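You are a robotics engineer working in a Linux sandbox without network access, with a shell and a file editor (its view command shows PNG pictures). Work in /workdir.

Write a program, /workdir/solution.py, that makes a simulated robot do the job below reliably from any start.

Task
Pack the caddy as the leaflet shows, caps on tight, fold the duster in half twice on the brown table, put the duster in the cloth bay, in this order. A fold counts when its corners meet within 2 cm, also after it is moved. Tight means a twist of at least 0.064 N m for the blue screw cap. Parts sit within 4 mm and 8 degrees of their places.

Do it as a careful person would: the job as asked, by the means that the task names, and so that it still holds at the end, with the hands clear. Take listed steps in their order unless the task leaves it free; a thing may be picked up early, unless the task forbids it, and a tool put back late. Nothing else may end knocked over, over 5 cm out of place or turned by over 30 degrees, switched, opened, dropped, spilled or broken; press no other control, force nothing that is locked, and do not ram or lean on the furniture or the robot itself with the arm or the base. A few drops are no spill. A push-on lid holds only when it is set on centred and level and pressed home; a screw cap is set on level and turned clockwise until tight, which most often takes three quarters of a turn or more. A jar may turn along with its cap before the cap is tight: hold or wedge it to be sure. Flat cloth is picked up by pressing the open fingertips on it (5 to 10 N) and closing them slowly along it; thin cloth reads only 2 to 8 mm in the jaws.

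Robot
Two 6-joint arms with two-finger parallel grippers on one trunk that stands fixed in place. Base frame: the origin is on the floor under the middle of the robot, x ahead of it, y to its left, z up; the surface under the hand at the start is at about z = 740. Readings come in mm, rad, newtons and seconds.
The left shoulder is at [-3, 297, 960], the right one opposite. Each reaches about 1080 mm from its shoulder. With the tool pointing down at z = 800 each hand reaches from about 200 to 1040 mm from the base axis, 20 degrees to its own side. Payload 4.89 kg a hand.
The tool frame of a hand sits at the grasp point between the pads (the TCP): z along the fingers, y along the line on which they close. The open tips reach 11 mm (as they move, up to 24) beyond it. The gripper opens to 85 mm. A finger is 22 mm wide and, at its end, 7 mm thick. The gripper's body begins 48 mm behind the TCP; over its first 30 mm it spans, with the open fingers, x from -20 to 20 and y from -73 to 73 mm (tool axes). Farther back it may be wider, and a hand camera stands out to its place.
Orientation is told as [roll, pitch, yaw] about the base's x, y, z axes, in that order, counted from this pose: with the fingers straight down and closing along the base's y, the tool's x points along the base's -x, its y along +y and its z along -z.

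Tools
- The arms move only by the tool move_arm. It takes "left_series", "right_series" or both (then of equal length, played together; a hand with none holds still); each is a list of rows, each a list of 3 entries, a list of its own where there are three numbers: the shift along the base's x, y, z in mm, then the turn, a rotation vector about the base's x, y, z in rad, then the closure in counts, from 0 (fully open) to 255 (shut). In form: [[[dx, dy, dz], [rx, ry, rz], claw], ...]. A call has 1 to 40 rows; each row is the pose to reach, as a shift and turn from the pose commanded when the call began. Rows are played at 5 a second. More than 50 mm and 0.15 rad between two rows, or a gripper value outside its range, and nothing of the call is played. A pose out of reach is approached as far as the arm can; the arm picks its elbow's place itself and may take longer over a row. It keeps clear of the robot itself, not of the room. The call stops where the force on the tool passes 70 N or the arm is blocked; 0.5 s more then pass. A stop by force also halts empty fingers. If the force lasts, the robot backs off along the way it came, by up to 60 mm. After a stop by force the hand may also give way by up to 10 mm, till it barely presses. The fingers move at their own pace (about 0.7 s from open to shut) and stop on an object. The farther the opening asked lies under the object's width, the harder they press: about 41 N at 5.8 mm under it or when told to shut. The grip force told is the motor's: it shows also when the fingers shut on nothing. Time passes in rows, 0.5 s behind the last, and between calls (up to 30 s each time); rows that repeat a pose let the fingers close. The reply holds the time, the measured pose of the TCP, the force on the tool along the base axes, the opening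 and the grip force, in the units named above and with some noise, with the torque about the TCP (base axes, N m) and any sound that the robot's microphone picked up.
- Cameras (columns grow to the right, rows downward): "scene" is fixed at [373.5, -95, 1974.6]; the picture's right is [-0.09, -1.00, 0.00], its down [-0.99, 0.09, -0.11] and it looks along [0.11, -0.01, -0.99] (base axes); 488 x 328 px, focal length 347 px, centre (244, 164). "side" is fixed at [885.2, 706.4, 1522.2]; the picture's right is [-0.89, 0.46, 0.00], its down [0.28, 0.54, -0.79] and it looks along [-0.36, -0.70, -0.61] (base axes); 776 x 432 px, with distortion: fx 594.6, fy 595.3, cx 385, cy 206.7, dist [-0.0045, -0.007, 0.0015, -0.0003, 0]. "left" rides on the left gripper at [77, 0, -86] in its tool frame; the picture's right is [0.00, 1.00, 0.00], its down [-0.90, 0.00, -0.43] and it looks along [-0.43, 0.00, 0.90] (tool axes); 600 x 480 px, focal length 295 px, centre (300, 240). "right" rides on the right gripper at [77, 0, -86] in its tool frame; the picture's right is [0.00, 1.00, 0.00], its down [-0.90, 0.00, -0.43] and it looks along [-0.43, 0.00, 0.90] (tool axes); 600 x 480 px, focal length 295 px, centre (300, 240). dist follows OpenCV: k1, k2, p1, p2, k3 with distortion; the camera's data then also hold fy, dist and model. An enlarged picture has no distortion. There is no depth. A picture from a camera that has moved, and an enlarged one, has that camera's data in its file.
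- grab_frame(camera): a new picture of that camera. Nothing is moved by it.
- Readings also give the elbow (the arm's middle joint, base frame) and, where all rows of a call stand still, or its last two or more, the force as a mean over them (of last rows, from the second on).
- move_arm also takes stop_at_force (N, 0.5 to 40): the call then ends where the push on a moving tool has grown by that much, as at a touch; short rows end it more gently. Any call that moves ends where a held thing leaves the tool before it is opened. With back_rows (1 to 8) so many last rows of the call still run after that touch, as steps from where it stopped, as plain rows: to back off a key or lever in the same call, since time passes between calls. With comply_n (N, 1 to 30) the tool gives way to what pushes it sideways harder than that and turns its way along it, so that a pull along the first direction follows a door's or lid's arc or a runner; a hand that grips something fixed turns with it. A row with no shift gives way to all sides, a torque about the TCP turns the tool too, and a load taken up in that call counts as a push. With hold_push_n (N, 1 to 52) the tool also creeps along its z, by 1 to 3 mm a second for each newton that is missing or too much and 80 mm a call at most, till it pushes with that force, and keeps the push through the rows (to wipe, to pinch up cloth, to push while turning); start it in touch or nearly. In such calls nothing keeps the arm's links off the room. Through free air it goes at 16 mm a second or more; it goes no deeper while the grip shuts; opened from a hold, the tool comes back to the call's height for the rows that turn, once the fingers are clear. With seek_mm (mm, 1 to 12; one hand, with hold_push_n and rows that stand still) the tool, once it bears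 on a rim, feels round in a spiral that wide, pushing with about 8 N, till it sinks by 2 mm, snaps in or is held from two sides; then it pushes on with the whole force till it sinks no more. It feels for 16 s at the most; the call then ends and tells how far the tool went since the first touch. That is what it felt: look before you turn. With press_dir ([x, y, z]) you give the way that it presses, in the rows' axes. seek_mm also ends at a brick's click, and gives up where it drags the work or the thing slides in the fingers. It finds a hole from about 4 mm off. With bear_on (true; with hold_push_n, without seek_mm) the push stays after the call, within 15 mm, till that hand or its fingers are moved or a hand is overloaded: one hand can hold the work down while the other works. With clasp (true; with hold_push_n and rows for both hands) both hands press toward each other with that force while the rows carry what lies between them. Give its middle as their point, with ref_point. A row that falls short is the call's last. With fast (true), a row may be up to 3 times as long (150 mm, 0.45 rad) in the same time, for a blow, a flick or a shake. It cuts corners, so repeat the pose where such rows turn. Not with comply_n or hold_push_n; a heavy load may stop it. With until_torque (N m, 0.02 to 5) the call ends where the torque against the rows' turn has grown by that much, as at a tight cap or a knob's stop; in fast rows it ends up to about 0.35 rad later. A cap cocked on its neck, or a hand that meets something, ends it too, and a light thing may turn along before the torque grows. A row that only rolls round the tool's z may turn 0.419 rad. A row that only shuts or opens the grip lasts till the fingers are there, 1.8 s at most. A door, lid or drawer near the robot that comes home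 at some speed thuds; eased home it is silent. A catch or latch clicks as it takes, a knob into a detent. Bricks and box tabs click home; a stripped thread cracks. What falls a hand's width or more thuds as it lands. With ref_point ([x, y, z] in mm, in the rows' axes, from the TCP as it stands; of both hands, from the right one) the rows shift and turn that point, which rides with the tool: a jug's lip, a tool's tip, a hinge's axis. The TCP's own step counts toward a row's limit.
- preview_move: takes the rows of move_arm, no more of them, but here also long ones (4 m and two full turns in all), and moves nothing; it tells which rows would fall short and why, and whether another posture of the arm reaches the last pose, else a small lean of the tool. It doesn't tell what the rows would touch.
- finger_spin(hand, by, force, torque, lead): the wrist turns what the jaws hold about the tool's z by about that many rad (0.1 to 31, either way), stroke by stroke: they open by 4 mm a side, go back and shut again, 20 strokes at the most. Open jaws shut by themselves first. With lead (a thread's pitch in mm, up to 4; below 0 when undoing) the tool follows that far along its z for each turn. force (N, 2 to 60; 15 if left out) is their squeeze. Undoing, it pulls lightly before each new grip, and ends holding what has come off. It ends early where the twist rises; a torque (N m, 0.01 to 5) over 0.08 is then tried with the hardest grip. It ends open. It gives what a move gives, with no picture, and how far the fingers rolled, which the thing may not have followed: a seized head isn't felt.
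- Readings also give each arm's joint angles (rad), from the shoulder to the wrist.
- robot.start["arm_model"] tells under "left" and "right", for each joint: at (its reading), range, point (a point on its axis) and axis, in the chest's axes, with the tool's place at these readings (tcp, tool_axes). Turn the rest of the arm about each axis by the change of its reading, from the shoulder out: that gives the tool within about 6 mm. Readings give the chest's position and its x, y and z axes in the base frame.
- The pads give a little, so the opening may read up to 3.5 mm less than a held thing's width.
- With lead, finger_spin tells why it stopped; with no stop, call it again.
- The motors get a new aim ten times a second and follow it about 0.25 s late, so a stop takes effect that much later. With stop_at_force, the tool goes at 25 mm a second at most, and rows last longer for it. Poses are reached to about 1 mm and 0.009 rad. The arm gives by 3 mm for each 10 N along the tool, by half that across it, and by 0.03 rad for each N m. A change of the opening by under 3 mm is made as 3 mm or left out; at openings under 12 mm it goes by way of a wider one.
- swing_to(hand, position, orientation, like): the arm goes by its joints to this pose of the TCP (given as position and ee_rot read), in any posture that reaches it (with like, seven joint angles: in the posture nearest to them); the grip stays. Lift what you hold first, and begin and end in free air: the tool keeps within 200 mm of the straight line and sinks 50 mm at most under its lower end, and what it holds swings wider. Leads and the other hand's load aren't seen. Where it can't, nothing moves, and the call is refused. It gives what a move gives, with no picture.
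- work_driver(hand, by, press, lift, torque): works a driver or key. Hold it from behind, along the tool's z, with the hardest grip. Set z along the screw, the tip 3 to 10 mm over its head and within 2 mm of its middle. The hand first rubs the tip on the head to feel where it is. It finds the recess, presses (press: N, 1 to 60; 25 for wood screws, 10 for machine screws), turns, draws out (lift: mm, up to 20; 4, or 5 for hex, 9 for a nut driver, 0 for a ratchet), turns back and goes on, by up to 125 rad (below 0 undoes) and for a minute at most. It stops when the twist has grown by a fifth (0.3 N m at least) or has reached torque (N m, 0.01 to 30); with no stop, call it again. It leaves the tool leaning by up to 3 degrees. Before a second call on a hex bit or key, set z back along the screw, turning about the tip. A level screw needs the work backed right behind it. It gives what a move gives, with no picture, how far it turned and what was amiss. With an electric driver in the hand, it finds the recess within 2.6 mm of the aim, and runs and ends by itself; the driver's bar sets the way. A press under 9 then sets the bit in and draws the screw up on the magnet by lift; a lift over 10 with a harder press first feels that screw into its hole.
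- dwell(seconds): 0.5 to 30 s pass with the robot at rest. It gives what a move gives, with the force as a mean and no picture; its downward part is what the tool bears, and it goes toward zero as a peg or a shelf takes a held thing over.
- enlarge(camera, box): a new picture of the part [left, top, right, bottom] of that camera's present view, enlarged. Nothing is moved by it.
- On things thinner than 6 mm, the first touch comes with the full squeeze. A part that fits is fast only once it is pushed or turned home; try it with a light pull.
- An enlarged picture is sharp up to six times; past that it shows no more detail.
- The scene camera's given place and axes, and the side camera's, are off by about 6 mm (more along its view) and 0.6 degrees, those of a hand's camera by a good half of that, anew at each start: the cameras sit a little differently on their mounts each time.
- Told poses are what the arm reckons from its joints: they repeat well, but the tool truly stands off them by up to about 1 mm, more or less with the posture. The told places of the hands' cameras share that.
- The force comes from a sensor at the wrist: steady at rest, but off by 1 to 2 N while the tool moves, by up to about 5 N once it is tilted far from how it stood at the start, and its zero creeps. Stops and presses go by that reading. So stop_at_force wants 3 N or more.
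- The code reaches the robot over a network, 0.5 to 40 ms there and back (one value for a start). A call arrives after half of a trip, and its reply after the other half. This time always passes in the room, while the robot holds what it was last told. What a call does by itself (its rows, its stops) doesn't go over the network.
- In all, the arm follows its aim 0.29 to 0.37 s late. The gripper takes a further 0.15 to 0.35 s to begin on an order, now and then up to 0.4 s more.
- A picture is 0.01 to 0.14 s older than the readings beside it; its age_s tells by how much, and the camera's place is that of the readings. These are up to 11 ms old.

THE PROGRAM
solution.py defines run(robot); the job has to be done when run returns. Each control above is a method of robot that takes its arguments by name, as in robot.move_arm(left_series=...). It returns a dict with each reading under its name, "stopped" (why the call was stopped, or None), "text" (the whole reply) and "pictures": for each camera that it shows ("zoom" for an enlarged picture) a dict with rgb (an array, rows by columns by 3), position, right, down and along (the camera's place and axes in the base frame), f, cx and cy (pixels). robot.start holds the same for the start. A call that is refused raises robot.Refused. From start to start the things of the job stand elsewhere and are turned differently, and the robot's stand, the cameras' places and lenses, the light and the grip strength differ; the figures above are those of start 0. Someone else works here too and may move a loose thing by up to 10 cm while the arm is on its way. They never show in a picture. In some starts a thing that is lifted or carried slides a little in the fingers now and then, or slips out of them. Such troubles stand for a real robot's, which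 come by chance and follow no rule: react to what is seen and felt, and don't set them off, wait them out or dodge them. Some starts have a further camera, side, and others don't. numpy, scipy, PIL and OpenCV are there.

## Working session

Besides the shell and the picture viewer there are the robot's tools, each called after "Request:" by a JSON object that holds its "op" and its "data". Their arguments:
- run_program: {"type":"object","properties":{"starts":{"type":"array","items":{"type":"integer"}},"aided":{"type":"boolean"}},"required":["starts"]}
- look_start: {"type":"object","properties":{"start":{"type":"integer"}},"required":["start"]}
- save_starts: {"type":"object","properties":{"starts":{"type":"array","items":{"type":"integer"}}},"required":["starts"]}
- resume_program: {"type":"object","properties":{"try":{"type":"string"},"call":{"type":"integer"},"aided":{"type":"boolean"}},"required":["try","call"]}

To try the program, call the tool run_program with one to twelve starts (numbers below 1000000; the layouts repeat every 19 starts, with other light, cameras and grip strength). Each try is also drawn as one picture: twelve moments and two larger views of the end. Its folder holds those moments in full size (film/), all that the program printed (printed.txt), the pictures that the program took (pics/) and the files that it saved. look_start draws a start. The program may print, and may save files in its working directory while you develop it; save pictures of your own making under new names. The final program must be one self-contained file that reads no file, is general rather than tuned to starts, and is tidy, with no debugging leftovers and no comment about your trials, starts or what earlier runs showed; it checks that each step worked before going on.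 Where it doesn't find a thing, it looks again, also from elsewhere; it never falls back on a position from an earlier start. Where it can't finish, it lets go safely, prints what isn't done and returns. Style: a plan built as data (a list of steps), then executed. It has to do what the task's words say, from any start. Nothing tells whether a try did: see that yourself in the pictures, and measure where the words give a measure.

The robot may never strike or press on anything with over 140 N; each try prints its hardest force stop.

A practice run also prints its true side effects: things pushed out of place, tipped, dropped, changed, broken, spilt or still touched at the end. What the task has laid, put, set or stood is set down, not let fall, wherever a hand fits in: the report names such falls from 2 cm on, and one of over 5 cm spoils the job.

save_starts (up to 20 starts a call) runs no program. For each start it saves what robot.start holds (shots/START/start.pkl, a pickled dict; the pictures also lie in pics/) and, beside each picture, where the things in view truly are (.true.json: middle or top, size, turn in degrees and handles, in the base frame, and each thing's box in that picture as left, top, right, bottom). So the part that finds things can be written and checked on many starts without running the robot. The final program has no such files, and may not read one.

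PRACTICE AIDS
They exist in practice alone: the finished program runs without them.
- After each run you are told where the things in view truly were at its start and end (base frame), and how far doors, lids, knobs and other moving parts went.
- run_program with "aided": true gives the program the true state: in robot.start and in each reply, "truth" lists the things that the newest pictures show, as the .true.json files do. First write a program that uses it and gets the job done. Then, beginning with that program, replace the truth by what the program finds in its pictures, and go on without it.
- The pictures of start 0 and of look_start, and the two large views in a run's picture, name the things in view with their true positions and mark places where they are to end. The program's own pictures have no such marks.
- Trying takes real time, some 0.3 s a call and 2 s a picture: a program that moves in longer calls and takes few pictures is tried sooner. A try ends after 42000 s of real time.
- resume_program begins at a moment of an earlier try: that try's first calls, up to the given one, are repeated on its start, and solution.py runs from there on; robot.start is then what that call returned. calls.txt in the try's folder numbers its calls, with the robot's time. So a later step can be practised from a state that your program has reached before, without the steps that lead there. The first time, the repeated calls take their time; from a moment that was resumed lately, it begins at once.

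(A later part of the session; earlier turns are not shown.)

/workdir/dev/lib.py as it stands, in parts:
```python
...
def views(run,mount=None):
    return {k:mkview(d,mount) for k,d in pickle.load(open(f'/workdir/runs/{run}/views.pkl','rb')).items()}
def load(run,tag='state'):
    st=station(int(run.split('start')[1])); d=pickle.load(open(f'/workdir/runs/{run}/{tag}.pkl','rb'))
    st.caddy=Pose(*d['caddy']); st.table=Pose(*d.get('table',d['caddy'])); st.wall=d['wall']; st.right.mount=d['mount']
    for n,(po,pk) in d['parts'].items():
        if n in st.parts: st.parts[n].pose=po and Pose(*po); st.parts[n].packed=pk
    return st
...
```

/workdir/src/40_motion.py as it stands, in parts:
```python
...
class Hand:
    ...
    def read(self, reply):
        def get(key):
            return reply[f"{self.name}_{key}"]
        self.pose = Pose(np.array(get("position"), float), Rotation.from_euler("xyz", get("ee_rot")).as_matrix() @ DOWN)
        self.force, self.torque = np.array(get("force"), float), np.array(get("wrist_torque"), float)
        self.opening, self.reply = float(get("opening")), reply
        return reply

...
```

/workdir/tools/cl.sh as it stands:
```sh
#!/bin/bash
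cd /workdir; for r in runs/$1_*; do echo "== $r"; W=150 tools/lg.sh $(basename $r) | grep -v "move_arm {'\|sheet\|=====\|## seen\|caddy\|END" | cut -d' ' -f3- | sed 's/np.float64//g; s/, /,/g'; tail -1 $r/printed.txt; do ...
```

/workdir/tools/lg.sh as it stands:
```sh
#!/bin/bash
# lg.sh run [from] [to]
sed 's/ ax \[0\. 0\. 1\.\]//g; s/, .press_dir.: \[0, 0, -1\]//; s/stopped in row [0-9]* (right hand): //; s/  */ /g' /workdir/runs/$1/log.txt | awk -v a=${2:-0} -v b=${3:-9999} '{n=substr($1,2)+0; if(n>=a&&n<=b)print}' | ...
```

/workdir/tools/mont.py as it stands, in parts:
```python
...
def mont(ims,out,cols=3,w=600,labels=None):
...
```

```bash
cd /workdir && ls runs | sed 's/_start.*//' | uniq -c | tr '\n' ' '; cat shots/0/pics/000_scene.true.json | python -c "
import json,sys
d=json.load(sys.stdin)
for t in (d if isinstance(d,list) else d.get('things',d)):
    if t['name'] in('duster','cloth bay','teal caddy') or 'table' in t['name']: print(t)
"; for r in 019 020 021 022; do tools/cl.sh $r 2>/dev/null | cut -c1-170 | head -60; done
```

```text
      1 002       1 003       1 004       1 005       1 006       4 007       1 008       1 009       1 010       1 011       4 012       1 013       4 014       4 015       1 016       4 017       2 018       1 019       1 020      10 021       4 022       8 023      12 024       1 025       4 026       4 027 {'name': 'duster', 'centre': [630.0, 72.0, 741.0], 'corners': [[809.0, -63.0, 741.0], [760.0, 256.0, 741.0], [440.0, 213.0, 742.0], [489.0, -107.0, 741.0]], 'top_z': 743.0, 'own_corners': [[440.0, 213.0, 742.0], [489.0, -107.0, 741.0], [809.0, -63.0, 741.0], [760.0, 256.0, 741.0]], 'lies_open': 1.0, 'box': [139, 88, 244, 194]}
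{'name': 'brown table', 'top': [744.0, -170.0, 740.0], 'size': [870.0, 690.0], 'yaw': -90.0}
{'name': 'cloth bay', 'top': [709.0, -283.0, 746.0], 'size': [198.0, 202.0], 'yaw': -90.0}
{'name': 'teal caddy', 'centre': [709.0, -360.0, 766.0], 'size': [360.0, 210.0, 52.0], 'yaw': -90.0, 'tilt': 0, 'foot_top_z': [740.0, 792.0], 'box': [256, 73, 361, 139]}
== runs/019_start2
['A','70','0']
pressed 3.55 [-0.7 -1.9 5.9]
closed 8.00 4.10
## closed left [-36. -9. -20.] right [-10. -2. 0.] L-R [18. 6.5 13. ] 3d 48.52 xy 42.72 z [764. 741. 741. 744.] open 0.21 top 775.00
[[430,-79,764],[399,-89,741],[389,-91,741],[394,-88,744]] 8.00
## up left [ -6. 5. -15.] right [-12. -12. 12.] L-R [ 2. -14.5 21.5] 3d 41.89 xy 23.02 z [834. 799. 811. 819.] open 0.11 top 895.00
[[392,-50,834],[393,-27,799],[381,-39,811],[386,-45,819]] 4.50
## down left [-22. 17. -26.] right [ -5. -22. -1.] L-R [ 9.5 -32.5 12.5] 3d 60.44 xy 55.03 z [773. 748. 747. 747.] open 0.14 top 795.00
[[559,-340,773],[541,-288,748],[536,-310,747],[537,-323,747]] 4.50
## open left [ 5. 23. 0.] right [ -4. -24. 0.] L-R [ -4.5 -35.5 0. ] 3d 59.68 xy 59.68 z [747. 747. 747. 747.] open 0.18 top 795.00
[[532,-347,747],[541,-288,747],[537,-312,747],[537,-324,747]] 70.30
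## end left [ 3. 24. 0.] right [ -4. -24. 0.] L-R [ -3.5 -36. 0. ] 3d 60.41 xy 60.41 z [747. 747. 747. 747.] open 0.18 top 796.00
[[534,-348,747],[541,-288,747],[537,-312,747],[537,-324,747]] 85.00
== runs/020_start2
a=38,b=38,ang=45,W=50
pressed 4.38 [-0.2 -0.7 6.9]
closed 2.40 4.40
## closed left [-7. -9. 0.] right [-8. -1. 7.] L-R [4.5 4. 4.5] 3d 15.03 xy 15.00 z [749. 741. 748. 749.] open 0.24 top 771.00
[[417,-80,749],[413,-88,741],[405,-89,748],[410,-89,749]] 2.40 [427.8 -60.8 768.2]
L 142.09
## up left [ 1. -3. -27.] right [-10. -1. 0.] L-R [ 78.5 63. 176.5] 3d 217.29 xy 105.42 z [931. 741. 741. 904.] open 0.17 top 952.00
[[474,-15,931],[401,-79,741],[391,-80,741],[475,-18,904]] 2.40 [483.2 3.3 962.3]
## half left [ 4. -2. -29.] right [-10. -23. -5.] L-R [ 72. -149.5 79. ] 3d 195.21 xy 176.08 z [837. 746. 741. 808.] open 0.25 top 858.00
[[634,-272,837],[569,-112,746],[559,-135,741],[638,-274,808]] 2.40 [ 645.1 -253.8 867. ]
## down left [15. 13. -9.] right [ -7. -22. -1.] L-R [ 22. -201.5 9. ] 3d 219.66 xy 219.28 z [755. 742. 741. 746.] open 0.29 top 793.00
[[566,-340,755],[555,-121,742],[548,-143,741],[581,-327,746]] 2.40 [ 576.3 -322.2 773.5]
## open left [26. 26. 2.] right [ -6. -22. 0.] L-R [ 15. -208. 7.] 3d 232.08 xy 232.00 z [747. 741. 741. 749.] open 0.31 top 793.00
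[[554,-353,747],[555,-121,741],[549,-143,741],[580,-327,749]] 49.70 [ 575.9 -322.9 769. ]
## end left [33. 27. 3.] right [ -6. -22. 0.] L-R [ 11.5 -209.5 7.5] 3d 234.21 xy 234.14 z [747. 741. 741. 750.] open 0.31 top 793.00
[[547,-355,747],[555,-121,741],[549,-143,741],[580,-328,750]] 85.00 [ 632.3 -283.3 947.6]
== runs/021_start0
0 {'a': 50,'b': 50,'ang': 45,'W': 80}
pinched [(2.4,array([739.1,182.8,765.4])),(2.4,array([767.9,-11.4,765.4]))]
pinched [(8.4,array([521.9,170.9,766.1]))]
pressed 2.44 [-0.6 1. 6.9]
closed 7.60 3.60
## closed left [ 16. -59. -35.] right [-9. 0. -6.] L-R [-1.5 -6.5 14.5] 3d 70.44 xy 61.13 z [776. 747. 741. 741.] open 0.21 top 793.00
[[494,-40,776],[508,-63,747],[499,-63,741],[510,-99,741]] 7.60 [533.1 -78.5 767.4]
L 116.23
## up left [ 21. -49. -56.] right [-7. 3. -7.] L-R [-2. -5. 5.5] 3d 77.32 xy 53.31 z [943. 913. 906. 887.] open 0.11 top 960.00
[[535,14,943],[551,-7,913],[544,-4,906],[556,-35,887]] 7.20 [574.1 -23.6 935. ]
## half left [ 12. -52. -56.] right [-6. 4. -8.] L-R [-2. -5. 6.] 3d 77.36 xy 53.37 z [859. 829. 821. 803.] open 0.18 top 875.00
[[722,-210,859],[733,-233,829],[727,-229,821],[734,-262,803]] 7.20 [ 754. -253.2 850.8]
## down left [ 22. -46. -38.] right [-6. 5. -5.] L-R [ 5. -0.5 16.5] 3d 63.59 xy 50.99 z [785. 752. 747. 747.] open 0.22 top 801.00
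[[659,-274,785],[668,-299,752],[662,-294,747],[681,-320,747]] 7.60 [ 689.4 -318.5 774.3]
## open left [ 15. -69. -21.] right [ 2. 6. -3.] L-R [-10.5 -7.5 9. ] 3d 73.67 xy 70.61 z [768. 750. 747. 747.] open 0.27 top 781.00
[[644,-276,768],[661,-306,750],[663,-300,747],[659,-345,747]] 80.40 [ 688.4 -319.6 763.6]
## end left [ 15. -69. -22.] right [ 2. 6. -3.] L-R [-10.5 -7.5 9.5] 3d 73.96 xy 70.61 z [769. 750. 747. 747.] open 0.27 top 782.00
[[644,-276,769],[661,-306,750],[663,-300,747],[659,-345,747]] 85.20 [ 732.4 -282.7 947.2]
== runs/021_start1
1 {'a': 58,'b': 26,'ang': 0,'W': 80}
pinched [(2.2,array([729.2,157.8,765.3])),(2.2,array([710.4,-38.4,764.4]))]
pinched [(6.3,array([515.7,202.6,765.2]))]
pressed 3.74 [-0.6 -0.2 7.2]
closed 9.60 4.30
## closed left [-13. -3. 1.] right [-10. -4. 1.] L-R [ 9.5 -5.5 6. ] 3d 21.68 xy 21.10 z [747. 741. 742. 748.] open 0.23 top 772.00
[[453,-74,747],[442,-68,741],[432,-72,742],[440,-77,748]] 9.60 [476.7 -54.8 768.1]
L 124.80
## up left [ 9. -5. -13.] right [-1. 2. -1.] L-R [-14. -1.5 22. ] 3d 34.13 xy 19.10 z [899. 871. 870. 886.] open 0.14 top 947.00
[[519,-29,899],[538,-31,871],[537,-29,870],[528,-34,886]] 9.20 [533.2 -7.5 944.6]
## half left [ 11. -3. -14.] right [-4. 3. -3.] L-R [-17.5 -2. 20.5] 3d 36.08 xy 25.02 z [811. 785. 782. 797.] open 0.16 top 859.00
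[[702,-292,811],[727,-293,785],[723,-290,782],[713,-295,797]] 9.20 [ 715.8 -268.6 856.9]
## down left [27. 10. -1.] right [ 2. -9. 0.] L-R [-27.5 -23.5 -0.5] 3d 51.86 xy 51.86 z [747. 747. 747. 746.] open 0.16 top 791.00
[[645,-351,747],[685,-318,747],[687,-327,747],[672,-341,746]] 9.20 [ 648.4 -337.8 776.2]
## open left [29. 11. 0.] right [ 1. -8. 0.] L-R [-29. -23.5 0. ] 3d 54.20 xy 54.20 z [747. 747. 747. 747.] open 0.18 top 787.00
[[643,-352,747],[686,-319,747],[687,-327,747],[672,-341,747]] 79.90 [ 646.4 -338.4 764.6]
## end left [29. 10. 0.] right [ 1. -9. 0.] L-R [-29. -23.5 0. ] 3d 54.20 xy 54.20 z [747. 747. 747. 747.] open 0.18 top 787.00
[[643,-352,747],[686,-319,747],[687,-328,747],[672,-342,747]] 84.70 [ 682.3 -282.4 946.8]
== runs/021_start10
10 {'a': 80,'b': 50,'ang': 90,'W': 70,'lay': 90}
pinched [(2.4,array([678. ,68.4,765.9])),(2.4,array([ 685.2,-125.4,765.4]))]
pinched [(2.4,array([464.7,81.6,766.8]))]
pressed 3.05 [-0.5 -0.1 4.1]
closed 7.70 4.30
## closed left [ 17. -182. 2.] right [-10. -6. 0.] L-R [-13.5 89. 1. ] 3d 183.79 xy 183.79 z [741. 741. 741. 743.] open 0.26 top 778.00
[[394,-15,741],[421,-192,741],[411,-198,741],[411,-197,743]] 7.70 [ 476.4 -147.3 768.1]
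L 118.04
## up left [ 16. -81. 97.] right [-2. -9. 4.] L-R [ -6. 38. -39.5] 3d 127.38 xy 84.01 z [795. 881. 885. 892.] open 0.12 top 950.00
[[416,-40,795],[431,-114,881],[429,-123,885],[432,-121,892]] 4.80 [484.7 -77. 938.7]
## half left [ 26. -148. 55.] right [ 1. -10. 4.] L-R [-10.5 72. -18.5] 3d 160.25 xy 152.90 z [748. 792. 796. 803.] open 0.21 top 862.00
[[561,-244,748],[584,-385,792],[585,-395,796],[587,-392,803]] 4.80 [ 631.8 -342.4 851.8]
## down left [ 17. -180. -8.] right [-11. -8. 0.] L-R [-16. 61. 4.] 3d 180.98 xy 180.80 z [755. 747. 747. 747.] open 0.24 top 791.00
[[558,-301,755],[588,-448,747],[577,-456,747],[575,-481,747]] 5.30 [ 631.6 -433.4 780.3]
## open left [ 22. -184. -1.] right [-12. -8. 0.] L-R [-18. 64. 0.5] 3d 185.31 xy 185.31 z [748. 747. 747. 747.] open 0.26 top 797.00
[[553,-297,748],[588,-449,747],[576,-457,747],[575,-481,747]] 69.50 [ 631.3 -433.1 771.3]
## end left [ 22. -184. -1.] right [-12. -8. 0.] L-R [-18. 64. 0.5] 3d 185.31 xy 185.31 z [748. 747. 747. 747.] open 0.26 top 796.00
[[553,-297,748],[588,-449,747],[576,-457,747],[575,-481,747]] 84.70 [ 633. -383.2 947.3]
== runs/021_start3
3 {'a': 30,'b': 58,'ang': 90,'W': 80}
pinched [(2.2,array([827.4,98.8,764.9])),(2.2,array([838.3,-97.5,765.1]))]
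== runs/022_start0
0 [{},{},{'W': 40,'shift': 0.5}]
closed [(2.4,(1.9)),(3.6,(4.1))]
## f1up 3d 340 p [32. 43.] c0 [582,241,750] rel [[27,-318,-9],[62,-334,11],[29,-14,4]] top 908.00 w 2.40 1.90 tip [646. -56. 900.]
## f1down 3d 341 p [19. 32.] c0 [679,250,741] rel [[21,-323,0],[-5,-341,0],[-2,-19,2]] top 755.00 w 2.40 1.90 tip [538. -57. 747.]
## f1free 3d 341 p [19. 32.] c0 [679,250,741] rel [[21,-323,0],[-5,-341,0],[-2,-19,2]] top 753.00 w 24.40 24.00 tip [516. -58. 836.
closed [(3.1,(2.8))]
## f2up 3d 53 p [19. 25.] c0 [676,86,745] rel [[4,-40,-4],[-20,-36,0],[-5,8,17]] top 914.00 w 85.20 3.10 tip [606. 82. 891.]
## f2down 3d 54 p [29. 30.] c0 [673,-16,741] rel [[-7,-1,0],[-35,-7,9],[4,29,0]] top 771.00 w 85.20 4.00 tip [605. 129. 747.]
## f2free 3d 59 p [29. 26.] c0 [669,-2,741] rel [[-15,-23,0],[-39,-12,2],[4,29,0]] top 773.00 w 85.20 24.00 tip [605. 152. 836.]
length 182.26
closed [(4.0,(3.4))]
## tclosed 3d 58 p [28. 26.] c0 [662,-8,741] rel [[-17,-22,0],[-40,-9,2],[5,28,0]] top 769.00 w 85.20 4.00 tip [624. 134. 743.]
## tup 3d 43 p [23. 23.] c0 [653,72,832] rel [[-11,-4,-18],[-16,-21,-4],[2,6,22]] top 998.00 w 85.20 2.90 tip [600. 66. 975.]
## tdown 3d 52 p [33. 16.] c0 [760,-207,747] rel [[25,-6,0],[13,-17,2],[-24,-22,0]] top 775.00 w 85.20 2.90 tip [ 631. -283. 753.]
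## tfree 3d 53 p [33. 15.] c0 [745,-203,747] rel [[26,-5,0],[15,-15,2],[-24,-23,0]] top 775.00 w 85.20 23.60 tip [ 616. -284. 842.
## end 3d 53 p [33. 15.] c0 [745,-203,747] rel [[26,-5,0],[15,-15,2],[-24,-23,0]] top 775.00 w 85.20 85.20 tip [ 731. -283. 937.]
== runs/022_start1
1 [{'W': 36,'inset': 25},{'W': 48},{'W': 40,'shift': -0.5}]
closed [(2.2,(2.9)),(2.2,(2.1))]
## f1up 3d 326 p [11. 4.] c0 [595,237,752] rel [[-32,-320,3],[-32,-324,2],[8,-5,6]] top 914.00 w 2.20 2.20 tip [571. -68. 901.]
## f1down 3d 327 p [6. 5.] c0 [631,242,741] rel [[4,-323,0],[7,-327,2],[-5,-3,2]] top 757.00 w 2.20 2.20 tip [489. -68. 744.]
## f1free 3d 328 p [7. 5.] c0 [630,243,741] rel [[5,-324,0],[8,-328,2],[-5,-4,2]] top 754.00 w 24.40 23.70 tip [467. -68. 834.]
closed [(9.2,(2.4))]
## f2up 3d 283 p [135. 135.] c0 [621,223,741] rel [[-1,-283,0],[9,-149,9],[16,-132,21]] top 909.00 w 84.40 9.20 tip [560. 76. 894.
## f2down 3d 218 p [160. 51.] c0 [540,138,741] rel [[82,-202,0],[86,-151,2],[99,-125,5]] top 786.00 w 84.40 9.20 tip [557. 130. 74
## f2free 3d 219 p [160. 50.] c0 [540,150,741] rel [[79,-204,0],[84,-154,0],[97,-127,1]] top 787.00 w 84.40 24.10 tip [556. 152. 8
length 142.36
closed [(4.4,(3.4))]
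## tclosed 3d 220 p [156. 58.] c0 [555,167,741] rel [[87,-202,0],[98,-146,11],[95,-124,3]] top 787.00 w 84.40 4.40 tip [624. 113. 
## tup 3d 223 p [ 61. 145.] c0 [557,169,741] rel [[84,-204,0],[84,-155,137],[31,-36,39]] top 954.00 w 84.40 2.20 tip [575. 62. 935
## tdown 3d 187 p [187. 102.] c0 [598,-93,741] rel [[111,-37,0],[60,-122,24],[141,-118,35]] top 794.00 w 84.40 2.20 tip [ 601. -28
## tfree 3d 187 p [187. 104.] c0 [598,-93,741] rel [[111,-37,0],[53,-120,24],[142,-117,33]] top 791.00 w 84.40 24.40 tip [ 586. -2
## end 3d 187 p [187. 104.] c0 [598,-93,741] rel [[111,-37,0],[53,-120,24],[142,-117,33]] top 791.00 w 84.40 84.40 tip [ 681. -282
== runs/022_start3
3 [{'W': 52,'inset': 50},{'W': 64},{'W': 40,'z': 4,'shift': 0}]
closed [(6.3,(2.0)),(3.0,(1.6))]
## f1up 3d 326 p [56. 40.] c0 [696,160,753] rel [[-5,-301,0],[24,-325,13],[34,-45,3]] top 911.00 w 1.90 3.00 tip [ 711. -119. 893.]
## f1down 3d 335 p [26. 14.] c0 [718,192,741] rel [[-8,-324,0],[1,-335,1],[-1,-26,2]] top 767.00 w 1.90 3.00 tip [590. -92. 745.]
## f1free 3d 346 p [26. 26.] c0 [718,192,741] rel [[-8,-324,0],[-23,-345,0],[0,-26,2]] top 763.00 w 24.10 23.70 tip [568. -92. 835
closed [(3.0,(2.5))]
## f2up 3d 88 p [39. 43.] c0 [715,63,741] rel [[-5,-50,10],[-30,-83,0],[6,-28,26]] top 913.00 w 84.40 3.00 tip [646. 24. 887.]
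## f2down 3d 51 p [10. 25.] c0 [729,-27,741] rel [[3,-23,1],[-12,-43,0],[9,4,0]] top 788.00 w 84.40 3.30 tip [659. 80. 750.]
## f2free 3d 42 p [ 9. 21.] c0 [729,-26,741] rel [[4,-19,2],[-9,-35,0],[9,3,0]] top 780.00 w 84.40 24.10 tip [658. 102. 835.]
length 172.54
closed [(4.1,(6.9))]
## tclosed 3d 39 p [ 8. 19.] c0 [729,-14,741] rel [[3,-19,2],[-10,-33,0],[8,2,0]] top 780.00 w 84.40 4.10 tip [665. 97. 746.]
## tup 3d 43 p [36. 9.] c0 [723,46,811] rel [[8,-11,32],[11,-18,27],[-16,16,28]] top 989.00 w 84.40 3.30 tip [657. 27. 967.]
## tdown 3d 42 p [42. 7.] c0 [839,-247,747] rel [[-34,2,0],[-28,5,0],[-28,-31,0]] top 781.00 w 84.40 3.30 tip [ 687. -333. 755.]
## tfree 3d 42 p [42. 7.] c0 [828,-243,747] rel [[-34,0,0],[-28,4,0],[-27,-32,0]] top 780.00 w 84.40 24.10 tip [ 672. -332. 843.]
## end 3d 42 p [42. 7.] c0 [828,-243,747] rel [[-34,0,0],[-28,4,0],[-27,-32,0]] top 780.00 w 84.40 85.10 tip [ 782. -332. 936.]
== runs/022_start7
7 [{},{'off': 25},{'W': 54,'shift': 0.5}]
closed [(1.9,(2.0)),(3.1,(1.8))]
## f1up 3d 331 p [21. 15.] c0 [519,248,750] rel [[7,-323,1],[5,-331,13],[17,-12,4]] top 910.00 w 1.90 2.40 tip [530. -49. 898.]
## f1down 3d 334 p [12. 16.] c0 [581,243,741] rel [[5,-324,0],[-7,-334,0],[-4,-11,2]] top 758.00 w 1.90 2.90 tip [439. -57. 744.]
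## f1free 3d 333 p [11. 13.] c0 [580,242,741] rel [[0,-324,0],[-10,-333,0],[-5,-10,2]] top 754.00 w 24.00 23.50 tip [417. -57. 834
closed [(8.4,(2.4))]
## f2up 3d 204 p [104. 86.] c0 [592,188,741] rel [[8,-204,0],[5,-119,14],[-36,-96,16]] top 911.00 w 85.20 7.70 tip [527. 79. 891.]
## f2down 3d 202 p [151. 32.] c0 [552,171,741] rel [[38,-198,0],[15,-176,2],[-2,-151,8]] top 788.00 w 85.20 7.70 tip [507. 130. 74
```

```bash
cd /workdir && tail -12 runs/027_start3/printed.txt | cut -c1-160; tail -4 runs/027_start3/log.txt | cut -c1-200; python - <<'E'
exec(open('/workdir/dev/lib.py').read())
ims=[];ks=[]
for run in ('027_start3','027_start4','027_start0'):
    vs=pickle.load(open(f'/workdir/runs/{run}/views.pkl','rb'))
    k=[k for k in vs if vs[k]['f']<300 and k>20][:3]
    for i in k: ims.append(cv2.imdecode(vs[i]['rgb'],1)); ks.append(run+' %d'%i)
mont(ims,'/workdir/view/b.png',3,420,ks)
E
cat dev/lib.py | head -30; cat src/30_vision.py
```

```text
    sh=st.find_duster(450); log('## slid',st.table.into(corners()).round().astype(int).tolist())
  File "solution.py", line 1714, in g
    r=o(s,*a,**k); f(s,r,*a); return r
  File "solution.py", line 1545, in find_duster
    self.travel(self.viewpoint(target, distance + more, yaw, 8), opening=85, rest=3)
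    ~~~~~~~~~~~^^^^^^^^^^^^^^^^^^^^^^^^^^^^^^^^^^^^^^^^^^^^^^^^^^^^^^^^^^^^^^^^^^^^^
  File "solution.py", line 817, in travel
    stopped = hand.go(*self.route(hand, goal, max(hand.opening, opening or 0)), opening=opening, rest=rest, step=45)
                       ~~~~~~~~~~^^^^^^^^^^^^^^^^^^^^^^^^^^^^^^^^^^^^^^^^^^^^^
  File "solution.py", line 811, in route
    raise Failed("no free way for the hand")
<run_path>.Failed: no free way for the hand
[26 81s]     move_arm {'hold_push_n': 6} ->   [ 593.  -112.   764.8] F [-1.5  0.   5.6] Tz 0.00 w 0.00
[27 86s]     move_arm {'hold_push_n': 6} ->   [463.  -69.8 765.1] F [2.2 0.  6.8] Tz 0.00 w 0.00
[29 94s] ===== fold1
[31 102s] END real 184s
import sys,pickle,time,glob; sys.path.insert(0,'/workdir/tools'); from truth import truth; from mont import mont
exec(''.join(open(f).read() for f in sorted(glob.glob('/workdir/src/[1-8]*.py'))))
np.set_printoptions(precision=2,suppress=True,linewidth=170)
TN={'dropper bottle':'dropper bottle','spray can':'red spray can','dust blower':'dust blower','polish jar':'polish jar','swab tube':'swab tube','blue cap':'blue screw cap','red cap':'red snap cap','green cap':'green push cap','blue brush':'soft dusting brush','black brush':'stiff flux brush'}
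class Obj: pass
def station(s):
    r=Obj(); r.start=pickle.load(open(f'/workdir/shots/{s%19}/start.pkl','rb')); return Station(r)
def mkview(d,mount=None):
    p=dict(d); p['rgb']=cv2.imdecode(d['rgb'],1)
    v=View(p,np.zeros(6) if mount is None else mount,d['hand'] and Pose(*d['hand']),d['w'])
    if mount is None: v.camera=Pose(*d['cam']); v.eye=v.camera.p
    v.call=d['call']; return v
def views(run,mount=None):
    return {k:mkview(d,mount) for k,d in pickle.load(open(f'/workdir/runs/{run}/views.pkl','rb')).items()}
def load(run,tag='state'):
    st=station(int(run.split('start')[1])); d=pickle.load(open(f'/workdir/runs/{run}/{tag}.pkl','rb'))
    st.caddy=Pose(*d['caddy']); st.table=Pose(*d.get('table',d['caddy'])); st.wall=d['wall']; st.right.mount=d['mount']
    for n,(po,pk) in d['parts'].items():
        if n in st.parts: st.parts[n].pose=po and Pose(*po); st.parts[n].packed=pk
    return st
def draw(v,items,scale=1.0):
    im=cv2.resize(v.rgb,None,fx=scale,fy=scale,interpolation=cv2.INTER_CUBIC); im=(255*(im/255.)**.75).astype(np.uint8)
    for sh,po in items:
        for u in v.project(visible_contour(v,sh,po,())[0])*scale: cv2.circle(im,(int(u[0]),int(u[1])),1,(0,255,255),-1)
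    return im

# -------------------------------------------------------------------------------------- vision

#          name: (hue range in degrees, saturation range, brightness range)
COLOURS = {
    "red": ((-25, 13), (0.36, 1.0), (0.10, 1.0)),
    "orange": ((12, 33), (0.68, 1.0), (0.12, 1.0)),
    "amber": ((26, 68), (0.55, 1.0), (0.08, 1.0)),
    "yellow": ((36, 70), (0.36, 1.0), (0.15, 1.0)),
    "green": ((85, 152), (0.20, 1.0), (0.08, 1.0)),
    "teal": ((162, 200), (0.25, 1.0), (0.08, 1.0)),
    "blue": ((204, 275), (0.20, 1.0), (0.08, 1.0)),
    "brown": ((10, 38), (0.22, 0.66), (0.12, 1.0)),
    "pale": ((-60, 300), (0.0, 0.40), (0.22, 1.0)),
    "grey": ((-60, 300), (0.0, 0.26), (0.30, 1.0)),
    "slate": ((-60, 300), (0.0, 0.34), (0.0, 0.64)),
}
MOUNT_ARM = 300.0  # a mount's turn is kept as the shift that it makes at this distance


class View:
    """A picture with its camera; mount corrects the camera's told place (shift and turn, own axes)."""

    def __init__(self, picture, mount=np.zeros(6), hand=None, opening=None):
        self.rgb = np.ascontiguousarray(picture["rgb"], np.uint8)
        self.height, self.width = self.rgb.shape[:2]
        axes = np.array([picture["right"], picture["down"], picture["along"]], float).T
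        self.told = Pose(np.array(picture["position"], float), Rotation.from_matrix(axes).as_matrix())
        self.focal = np.array([picture["f"], picture.get("fy", picture["f"])], float)
        self.centre = np.array([picture["cx"], picture["cy"]], float)
        self.hand, self.opening = hand, opening
        self.tones = cv2.GaussianBlur(np.sqrt(self.rgb.astype(np.float32) + 10), (0, 0), 1.0)
        self.hsv = cv2.cvtColor(cv2.GaussianBlur(self.rgb.astype(np.float32) / 255, (0, 0), 0.8), cv2.COLOR_RGB2HSV)
        self.masks = {}
        self.remount(mount)

    def remount(self, mount):
        self.camera = self.told @ Pose(mount[:3], turn(mount[3:] / MOUNT_ARM))
        self.eye = self.camera.p

    def project(self, points):
        local = self.camera.into(points)
        return self.centre + self.focal * local[..., :2] / np.maximum(local[..., 2:], 1.0)

    def on_level(self, pixels, z):
        """Where the rays of pixels meet the level z."""
        flat = (np.asarray(pixels, float) - self.centre) / self.focal
        rays = np.concatenate([flat, np.ones(flat.shape[:-1] + (1,))], axis=-1) @ self.camera.R.T
        return self.eye + rays * (z - self.eye[2]) / np.minimum(rays[..., 2:], -1e-3)

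    def mask(self, colour):
        if colour not in self.masks:
            values = ((self.hsv[..., 0] + 60) % 360 - 60, self.hsv[..., 1], self.hsv[..., 2])
            self.masks[colour] = np.all([(v >= a) & (v <= b) for v, (a, b) in zip(values, COLOURS[colour])], axis=0)
        return self.masks[colour]

    def pixels(self):
        return np.stack(np.meshgrid(np.arange(self.width), np.arange(self.height)), axis=-1) + 0.5

    def shows(self, colour, points):
        u, v = np.moveaxis(self.project(points), -1, 0)
        return self.mask(colour)[np.clip(v, 0, self.height - 1).astype(int), np.clip(u, 0, self.width - 1).astype(int)]

    def sees(self, points, others=()):
        """Which points are in the picture and hidden neither by the gripper nor by other things."""
        pixels = self.project(points)
        seen = ((pixels > 3) & (pixels < (self.width - 3, self.height - 3))).all(axis=-1)
        if self.hand is not None:
            eye, ends = self.hand.into(self.eye), self.hand.into(points)
            for low, high in gripper_boxes(self.opening):
                with np.errstate(divide="ignore", invalid="ignore"):
                    a, b = (low - eye) / (ends - eye), (high - eye) / (ends - eye)
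                enter, leave = np.minimum(a, b).max(axis=-1), np.maximum(a, b).min(axis=-1)
                seen &= ~((enter < leave) & (enter < 1) & (leave > 0))
        for shape, pose in others:
            seen &= ~shape.hides(pose.into(points), pose.into(self.eye), 1.0)
        return seen


def finger_reach(opening):
    """How far the fingertips stand beyond the TCP."""
    return math.sqrt(57.15 ** 2 - (opening / 2 - 5.5) ** 2) - 32.8


def gripper_boxes(opening):
    """Boxes in the tool frame that cover what the hand's camera sees of its own gripper."""
    h, t = opening / 2, finger_reach(opening)
    half = [((-12.5, h - 1, t - 42), (12.5, h + 14, t + 1.5)), ((-19, h - 3, -110), (19, h + 32, t - 37)),
            ((-21, 0, -110), (21, 75, -51))]
    mirrored = [((low[0], -high[1], low[2]), (high[0], -low[1], high[2])) for low, high in half]
    return [(np.array(low, float), np.array(high, float)) for low, high in half + mirrored]


class Edges:
    """The edge strength in a picture across a predicted contour, and how the contour moves with a pose."""
    STEP = 0.5

    def __init__(self, view, points, tangents, twists, pivot, reach_px):
        self.pixels = view.project(points)
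        along = unit(view.project(points + 0.1 * tangents) - self.pixels)
        self.normals = np.c_[along[:, 1], -along[:, 0]]
        moved = points + 0.01 * (twists[:, None, :3] + np.cross(twists[:, None, 3:], points - pivot))
        self.gain = ((view.project(moved) - self.pixels) * self.normals).sum(axis=-1).T / 0.01
        offsets = np.arange(-math.ceil(reach_px) - 2, math.ceil(reach_px) + 2.01, self.STEP)
        tones = 0
        for side in (-1.5, 0.0, 1.5):
            at = (self.pixels + side * along - 0.5)[:, None] + offsets[:, None] * self.normals[:, None]
            tones = tones + cv2.remap(view.tones, at.astype(np.float32), None, cv2.INTER_LINEAR,
                                      borderMode=cv2.BORDER_REPLICATE) / 3
        self.strength = np.linalg.norm(tones[:, 2:] - tones[:, :-2], axis=2)
        self.offsets = offsets[1:-1]

    def votes(self, moves):
        """For each trial move of the pose, how much of the contour then lies on edges."""
        index = np.rint((moves @ self.gain.T - self.offsets[0]) / self.STEP).astype(int)
        wide = cv2.dilate(np.minimum(self.strength, 0.7).astype(np.float32), np.ones((1, 5), np.uint8))
        return wide[np.arange(len(wide)), np.clip(index, 0, len(self.offsets) - 1)].sum(axis=1)

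    def nearest(self, reach_px):
        """Offset in pixels of the likeliest edge at each point, and whether there is one."""
        s, rows = self.strength, np.arange(len(self.strength))
        peaks = np.where((s[:, 1:-1] >= s[:, :-2]) & (s[:, 1:-1] >= s[:, 2:]), s[:, 1:-1], 0)
        i = np.argmax(peaks * np.exp(-0.5 * (self.offsets[1:-1] / reach_px * 1.3) ** 2), axis=1) + 1
        a, b, c = s[rows, i - 1], s[rows, i], s[rows, i + 1]
        fraction = np.clip(0.5 * (a - c) / np.minimum(a - 2 * b + c, -1e-6), -1, 1)
        return self.offsets[i] + self.STEP * fraction, peaks[rows, i - 1] > 0.14


def robust_step(gain, offsets, scale_px, prior_weight, prior_offset):
    """Least squares that gives little weight to stray edges."""
    step = np.zeros(gain.shape[1])
    for scale in (3 * scale_px, 2 * scale_px, scale_px, scale_px, scale_px):
        weight = 1 / (1 + ((offsets - gain @ step) / scale) ** 2) ** 2
        normal = (gain.T * weight) @ gain + np.diag(prior_weight)
        step = np.linalg.solve(normal, (gain.T * weight) @ offsets - prior_weight * prior_offset)
    return step


def slide(direction, span, doubt=None):
    """A freedom of a fit: shift along a direction, searched over +-span."""
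    return np.r_[direction, 0, 0, 0], span, doubt or max(span, 3.0)


def tip(axis, span_deg, doubt_deg=None):
    """A freedom of a fit: turn about an axis through the pivot, searched over +-span_deg."""
    return np.r_[0, 0, 0, np.radians(axis)], span_deg, doubt_deg or max(span_deg, 2.0)


def visible_contour(view, shape, pose, others):
    points, tangents = shape.contour(pose.into(view.eye))
    points, tangents = pose.out(points), tangents @ pose.R.T
    seen = view.sees(points, others)
    return points[seen], tangents[seen]


def fit(views, shape, pose, freedoms, others=(), pivot=None):
    """Fit a shape's contour to pictures. Gives the pose and the share of the contour that lies on edges."""
    twists, spans, doubts = (np.array(column, float) for column in zip(*freedoms))
    pivot_local = np.zeros(3) if pivot is None else pose.into(pivot)
    total, quality = np.zeros(len(twists)), 0.0
    for reach_px in (None, None, 4.0, 2.5, 2.0):
        centre, edges = pose.out(pivot_local), []
        for view in views:
            points, tangents = visible_contour(view, shape, pose, others)
            if len(points) >= 8:
                px_per_mm = view.focal[0] / max(view.camera.into(centre)[2], 30.0)
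                reach = reach_px or min(4 + 1.2 * norm(spans) * px_per_mm, 160)
                edges.append(Edges(view, points, tangents, twists, centre, reach))
        if not edges:
            return pose, 0.0
        gain = np.vstack([e.gain for e in edges])
        if reach_px is None:
            halves = np.minimum(spans * np.abs(gain).mean(axis=0) / 1.2, 24 if (spans > 0).sum() < 3 else 9)
            ticks = [np.linspace(-s, s, 2 * math.ceil(h) + 1) if h > 0 else [0.0] for s, h in zip(spans, halves)]
            moves = np.array(list(itertools.product(*ticks)))
            nearness = 1 - 0.03 * ((moves / np.maximum(spans, 1e-6)) ** 2).sum(axis=1)
            step = moves[np.argmax(sum(e.votes(moves) for e in edges) * nearness)]
            spans = spans * 0.3
        else:
            offsets, found = (np.concatenate(column) for column in zip(*(e.nearest(reach_px) for e in edges)))
            step = robust_step(gain[found], offsets[found], reach_px / 2, 4 / doubts ** 2, total)
            quality = float(np.mean(found & (np.abs(offsets - gain @ step) < 1.5)))
            total += step
        twist = step @ twists
        pose = pose.turned(turn(twist[3:]), centre).shifted(twist[:3])
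    return pose, quality


def colour_match(views, shape, feet, R, others=None):
    """How well a part with its foot at each of these places agrees with the colours, and how much of it shows.

    Without others, the test is the quick one: fewer points, and only the part's middle has to be in sight.
    """
    points, normals, areas, colours = (column[::3] if others is None else column for column in shape.skin)
    points, normals = feet[:, None] + points @ R.T, normals @ R.T
    hit, seen, spill, rim = np.zeros((4, *points.shape[:2]))
    whole = np.zeros(len(feet))
    for view in views:
        cosine = (unit(view.eye - points) * normals).sum(axis=-1)
        if others is None:
            in_sight = view.sees(points.mean(axis=1))[:, None]
        else:
            in_sight = view.sees(points.reshape(-1, 3), others).reshape(cosine.shape)
        facing, grazing = np.maximum(cosine, 0) * areas, (np.abs(cosine) < 0.4) * in_sight
        seen += facing * in_sight
        rim += grazing
        whole = np.maximum(whole, facing.sum(axis=1))
        for colour in set(colours):
            band = colours == colour
            hit[:, band] += (facing * in_sight)[:, band] * view.shows(colour, points[:, band])
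            spill[:, band] += grazing[:, band] * view.shows(colour, points[:, band] + 9 * normals[band])
    # Each colour has to show for itself, however small its band, and has to end at the part's outline.
    bands = [(hit[:, colours == c].sum(axis=1), seen[:, colours == c].sum(axis=1) + 1e-6) for c in set(colours)]
    score = np.exp(sum(np.log(0.04 + 0.96 * h / s) * np.sqrt(s) for h, s in bands) / sum(np.sqrt(s) for _, s in bands))
    return score * (1 - 0.7 * (spill.sum(axis=1) / (rim.sum(axis=1) + 1)) ** 2), seen.sum(axis=1) / whole


def edge_matches(view, shape, pose):
    """Points of a fitted shape (own frame), the pixels of their edges, and the edges' normals."""
    points, tangents = visible_contour(view, shape, pose, ())
    edges = Edges(view, points, tangents, np.zeros((1, 6)), pose.p, 3)
    offsets, found = edges.nearest(2.5)
    pixels = edges.pixels + offsets[:, None] * edges.normals
    return pose.into(points)[found], pixels[found], edges.normals[found]


def calibrate(matches, caddy, deck_z=None):
    """Solve for the camera's mount and the caddy's pose from the caddy's edges as matched in several views."""
    def caddy_at(x):
        return Pose(caddy.p + x[6:9], turn(EZ * x[9] / MOUNT_ARM) @ caddy.R)

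    def residuals(x):
        pose, result = caddy_at(x), [0.3 * x[:6]]
        for view, points, pixels, normals in matches:
            view.remount(x[:6])
            result.append(((view.project(pose.out(points)) - pixels) * normals).sum(axis=1))
        if deck_z is not None:
            result.append(np.full(200, 3 * (pose.p[2] + CADDY.DECK_Z - deck_z)))
        return np.concatenate(result)

    x = least_squares(residuals, np.zeros(10)).x
    solution = least_squares(residuals, x, loss="soft_l1", f_scale=0.5)
    return solution.x[:6], caddy_at(solution.x), float(np.median(np.abs(solution.fun)))
```

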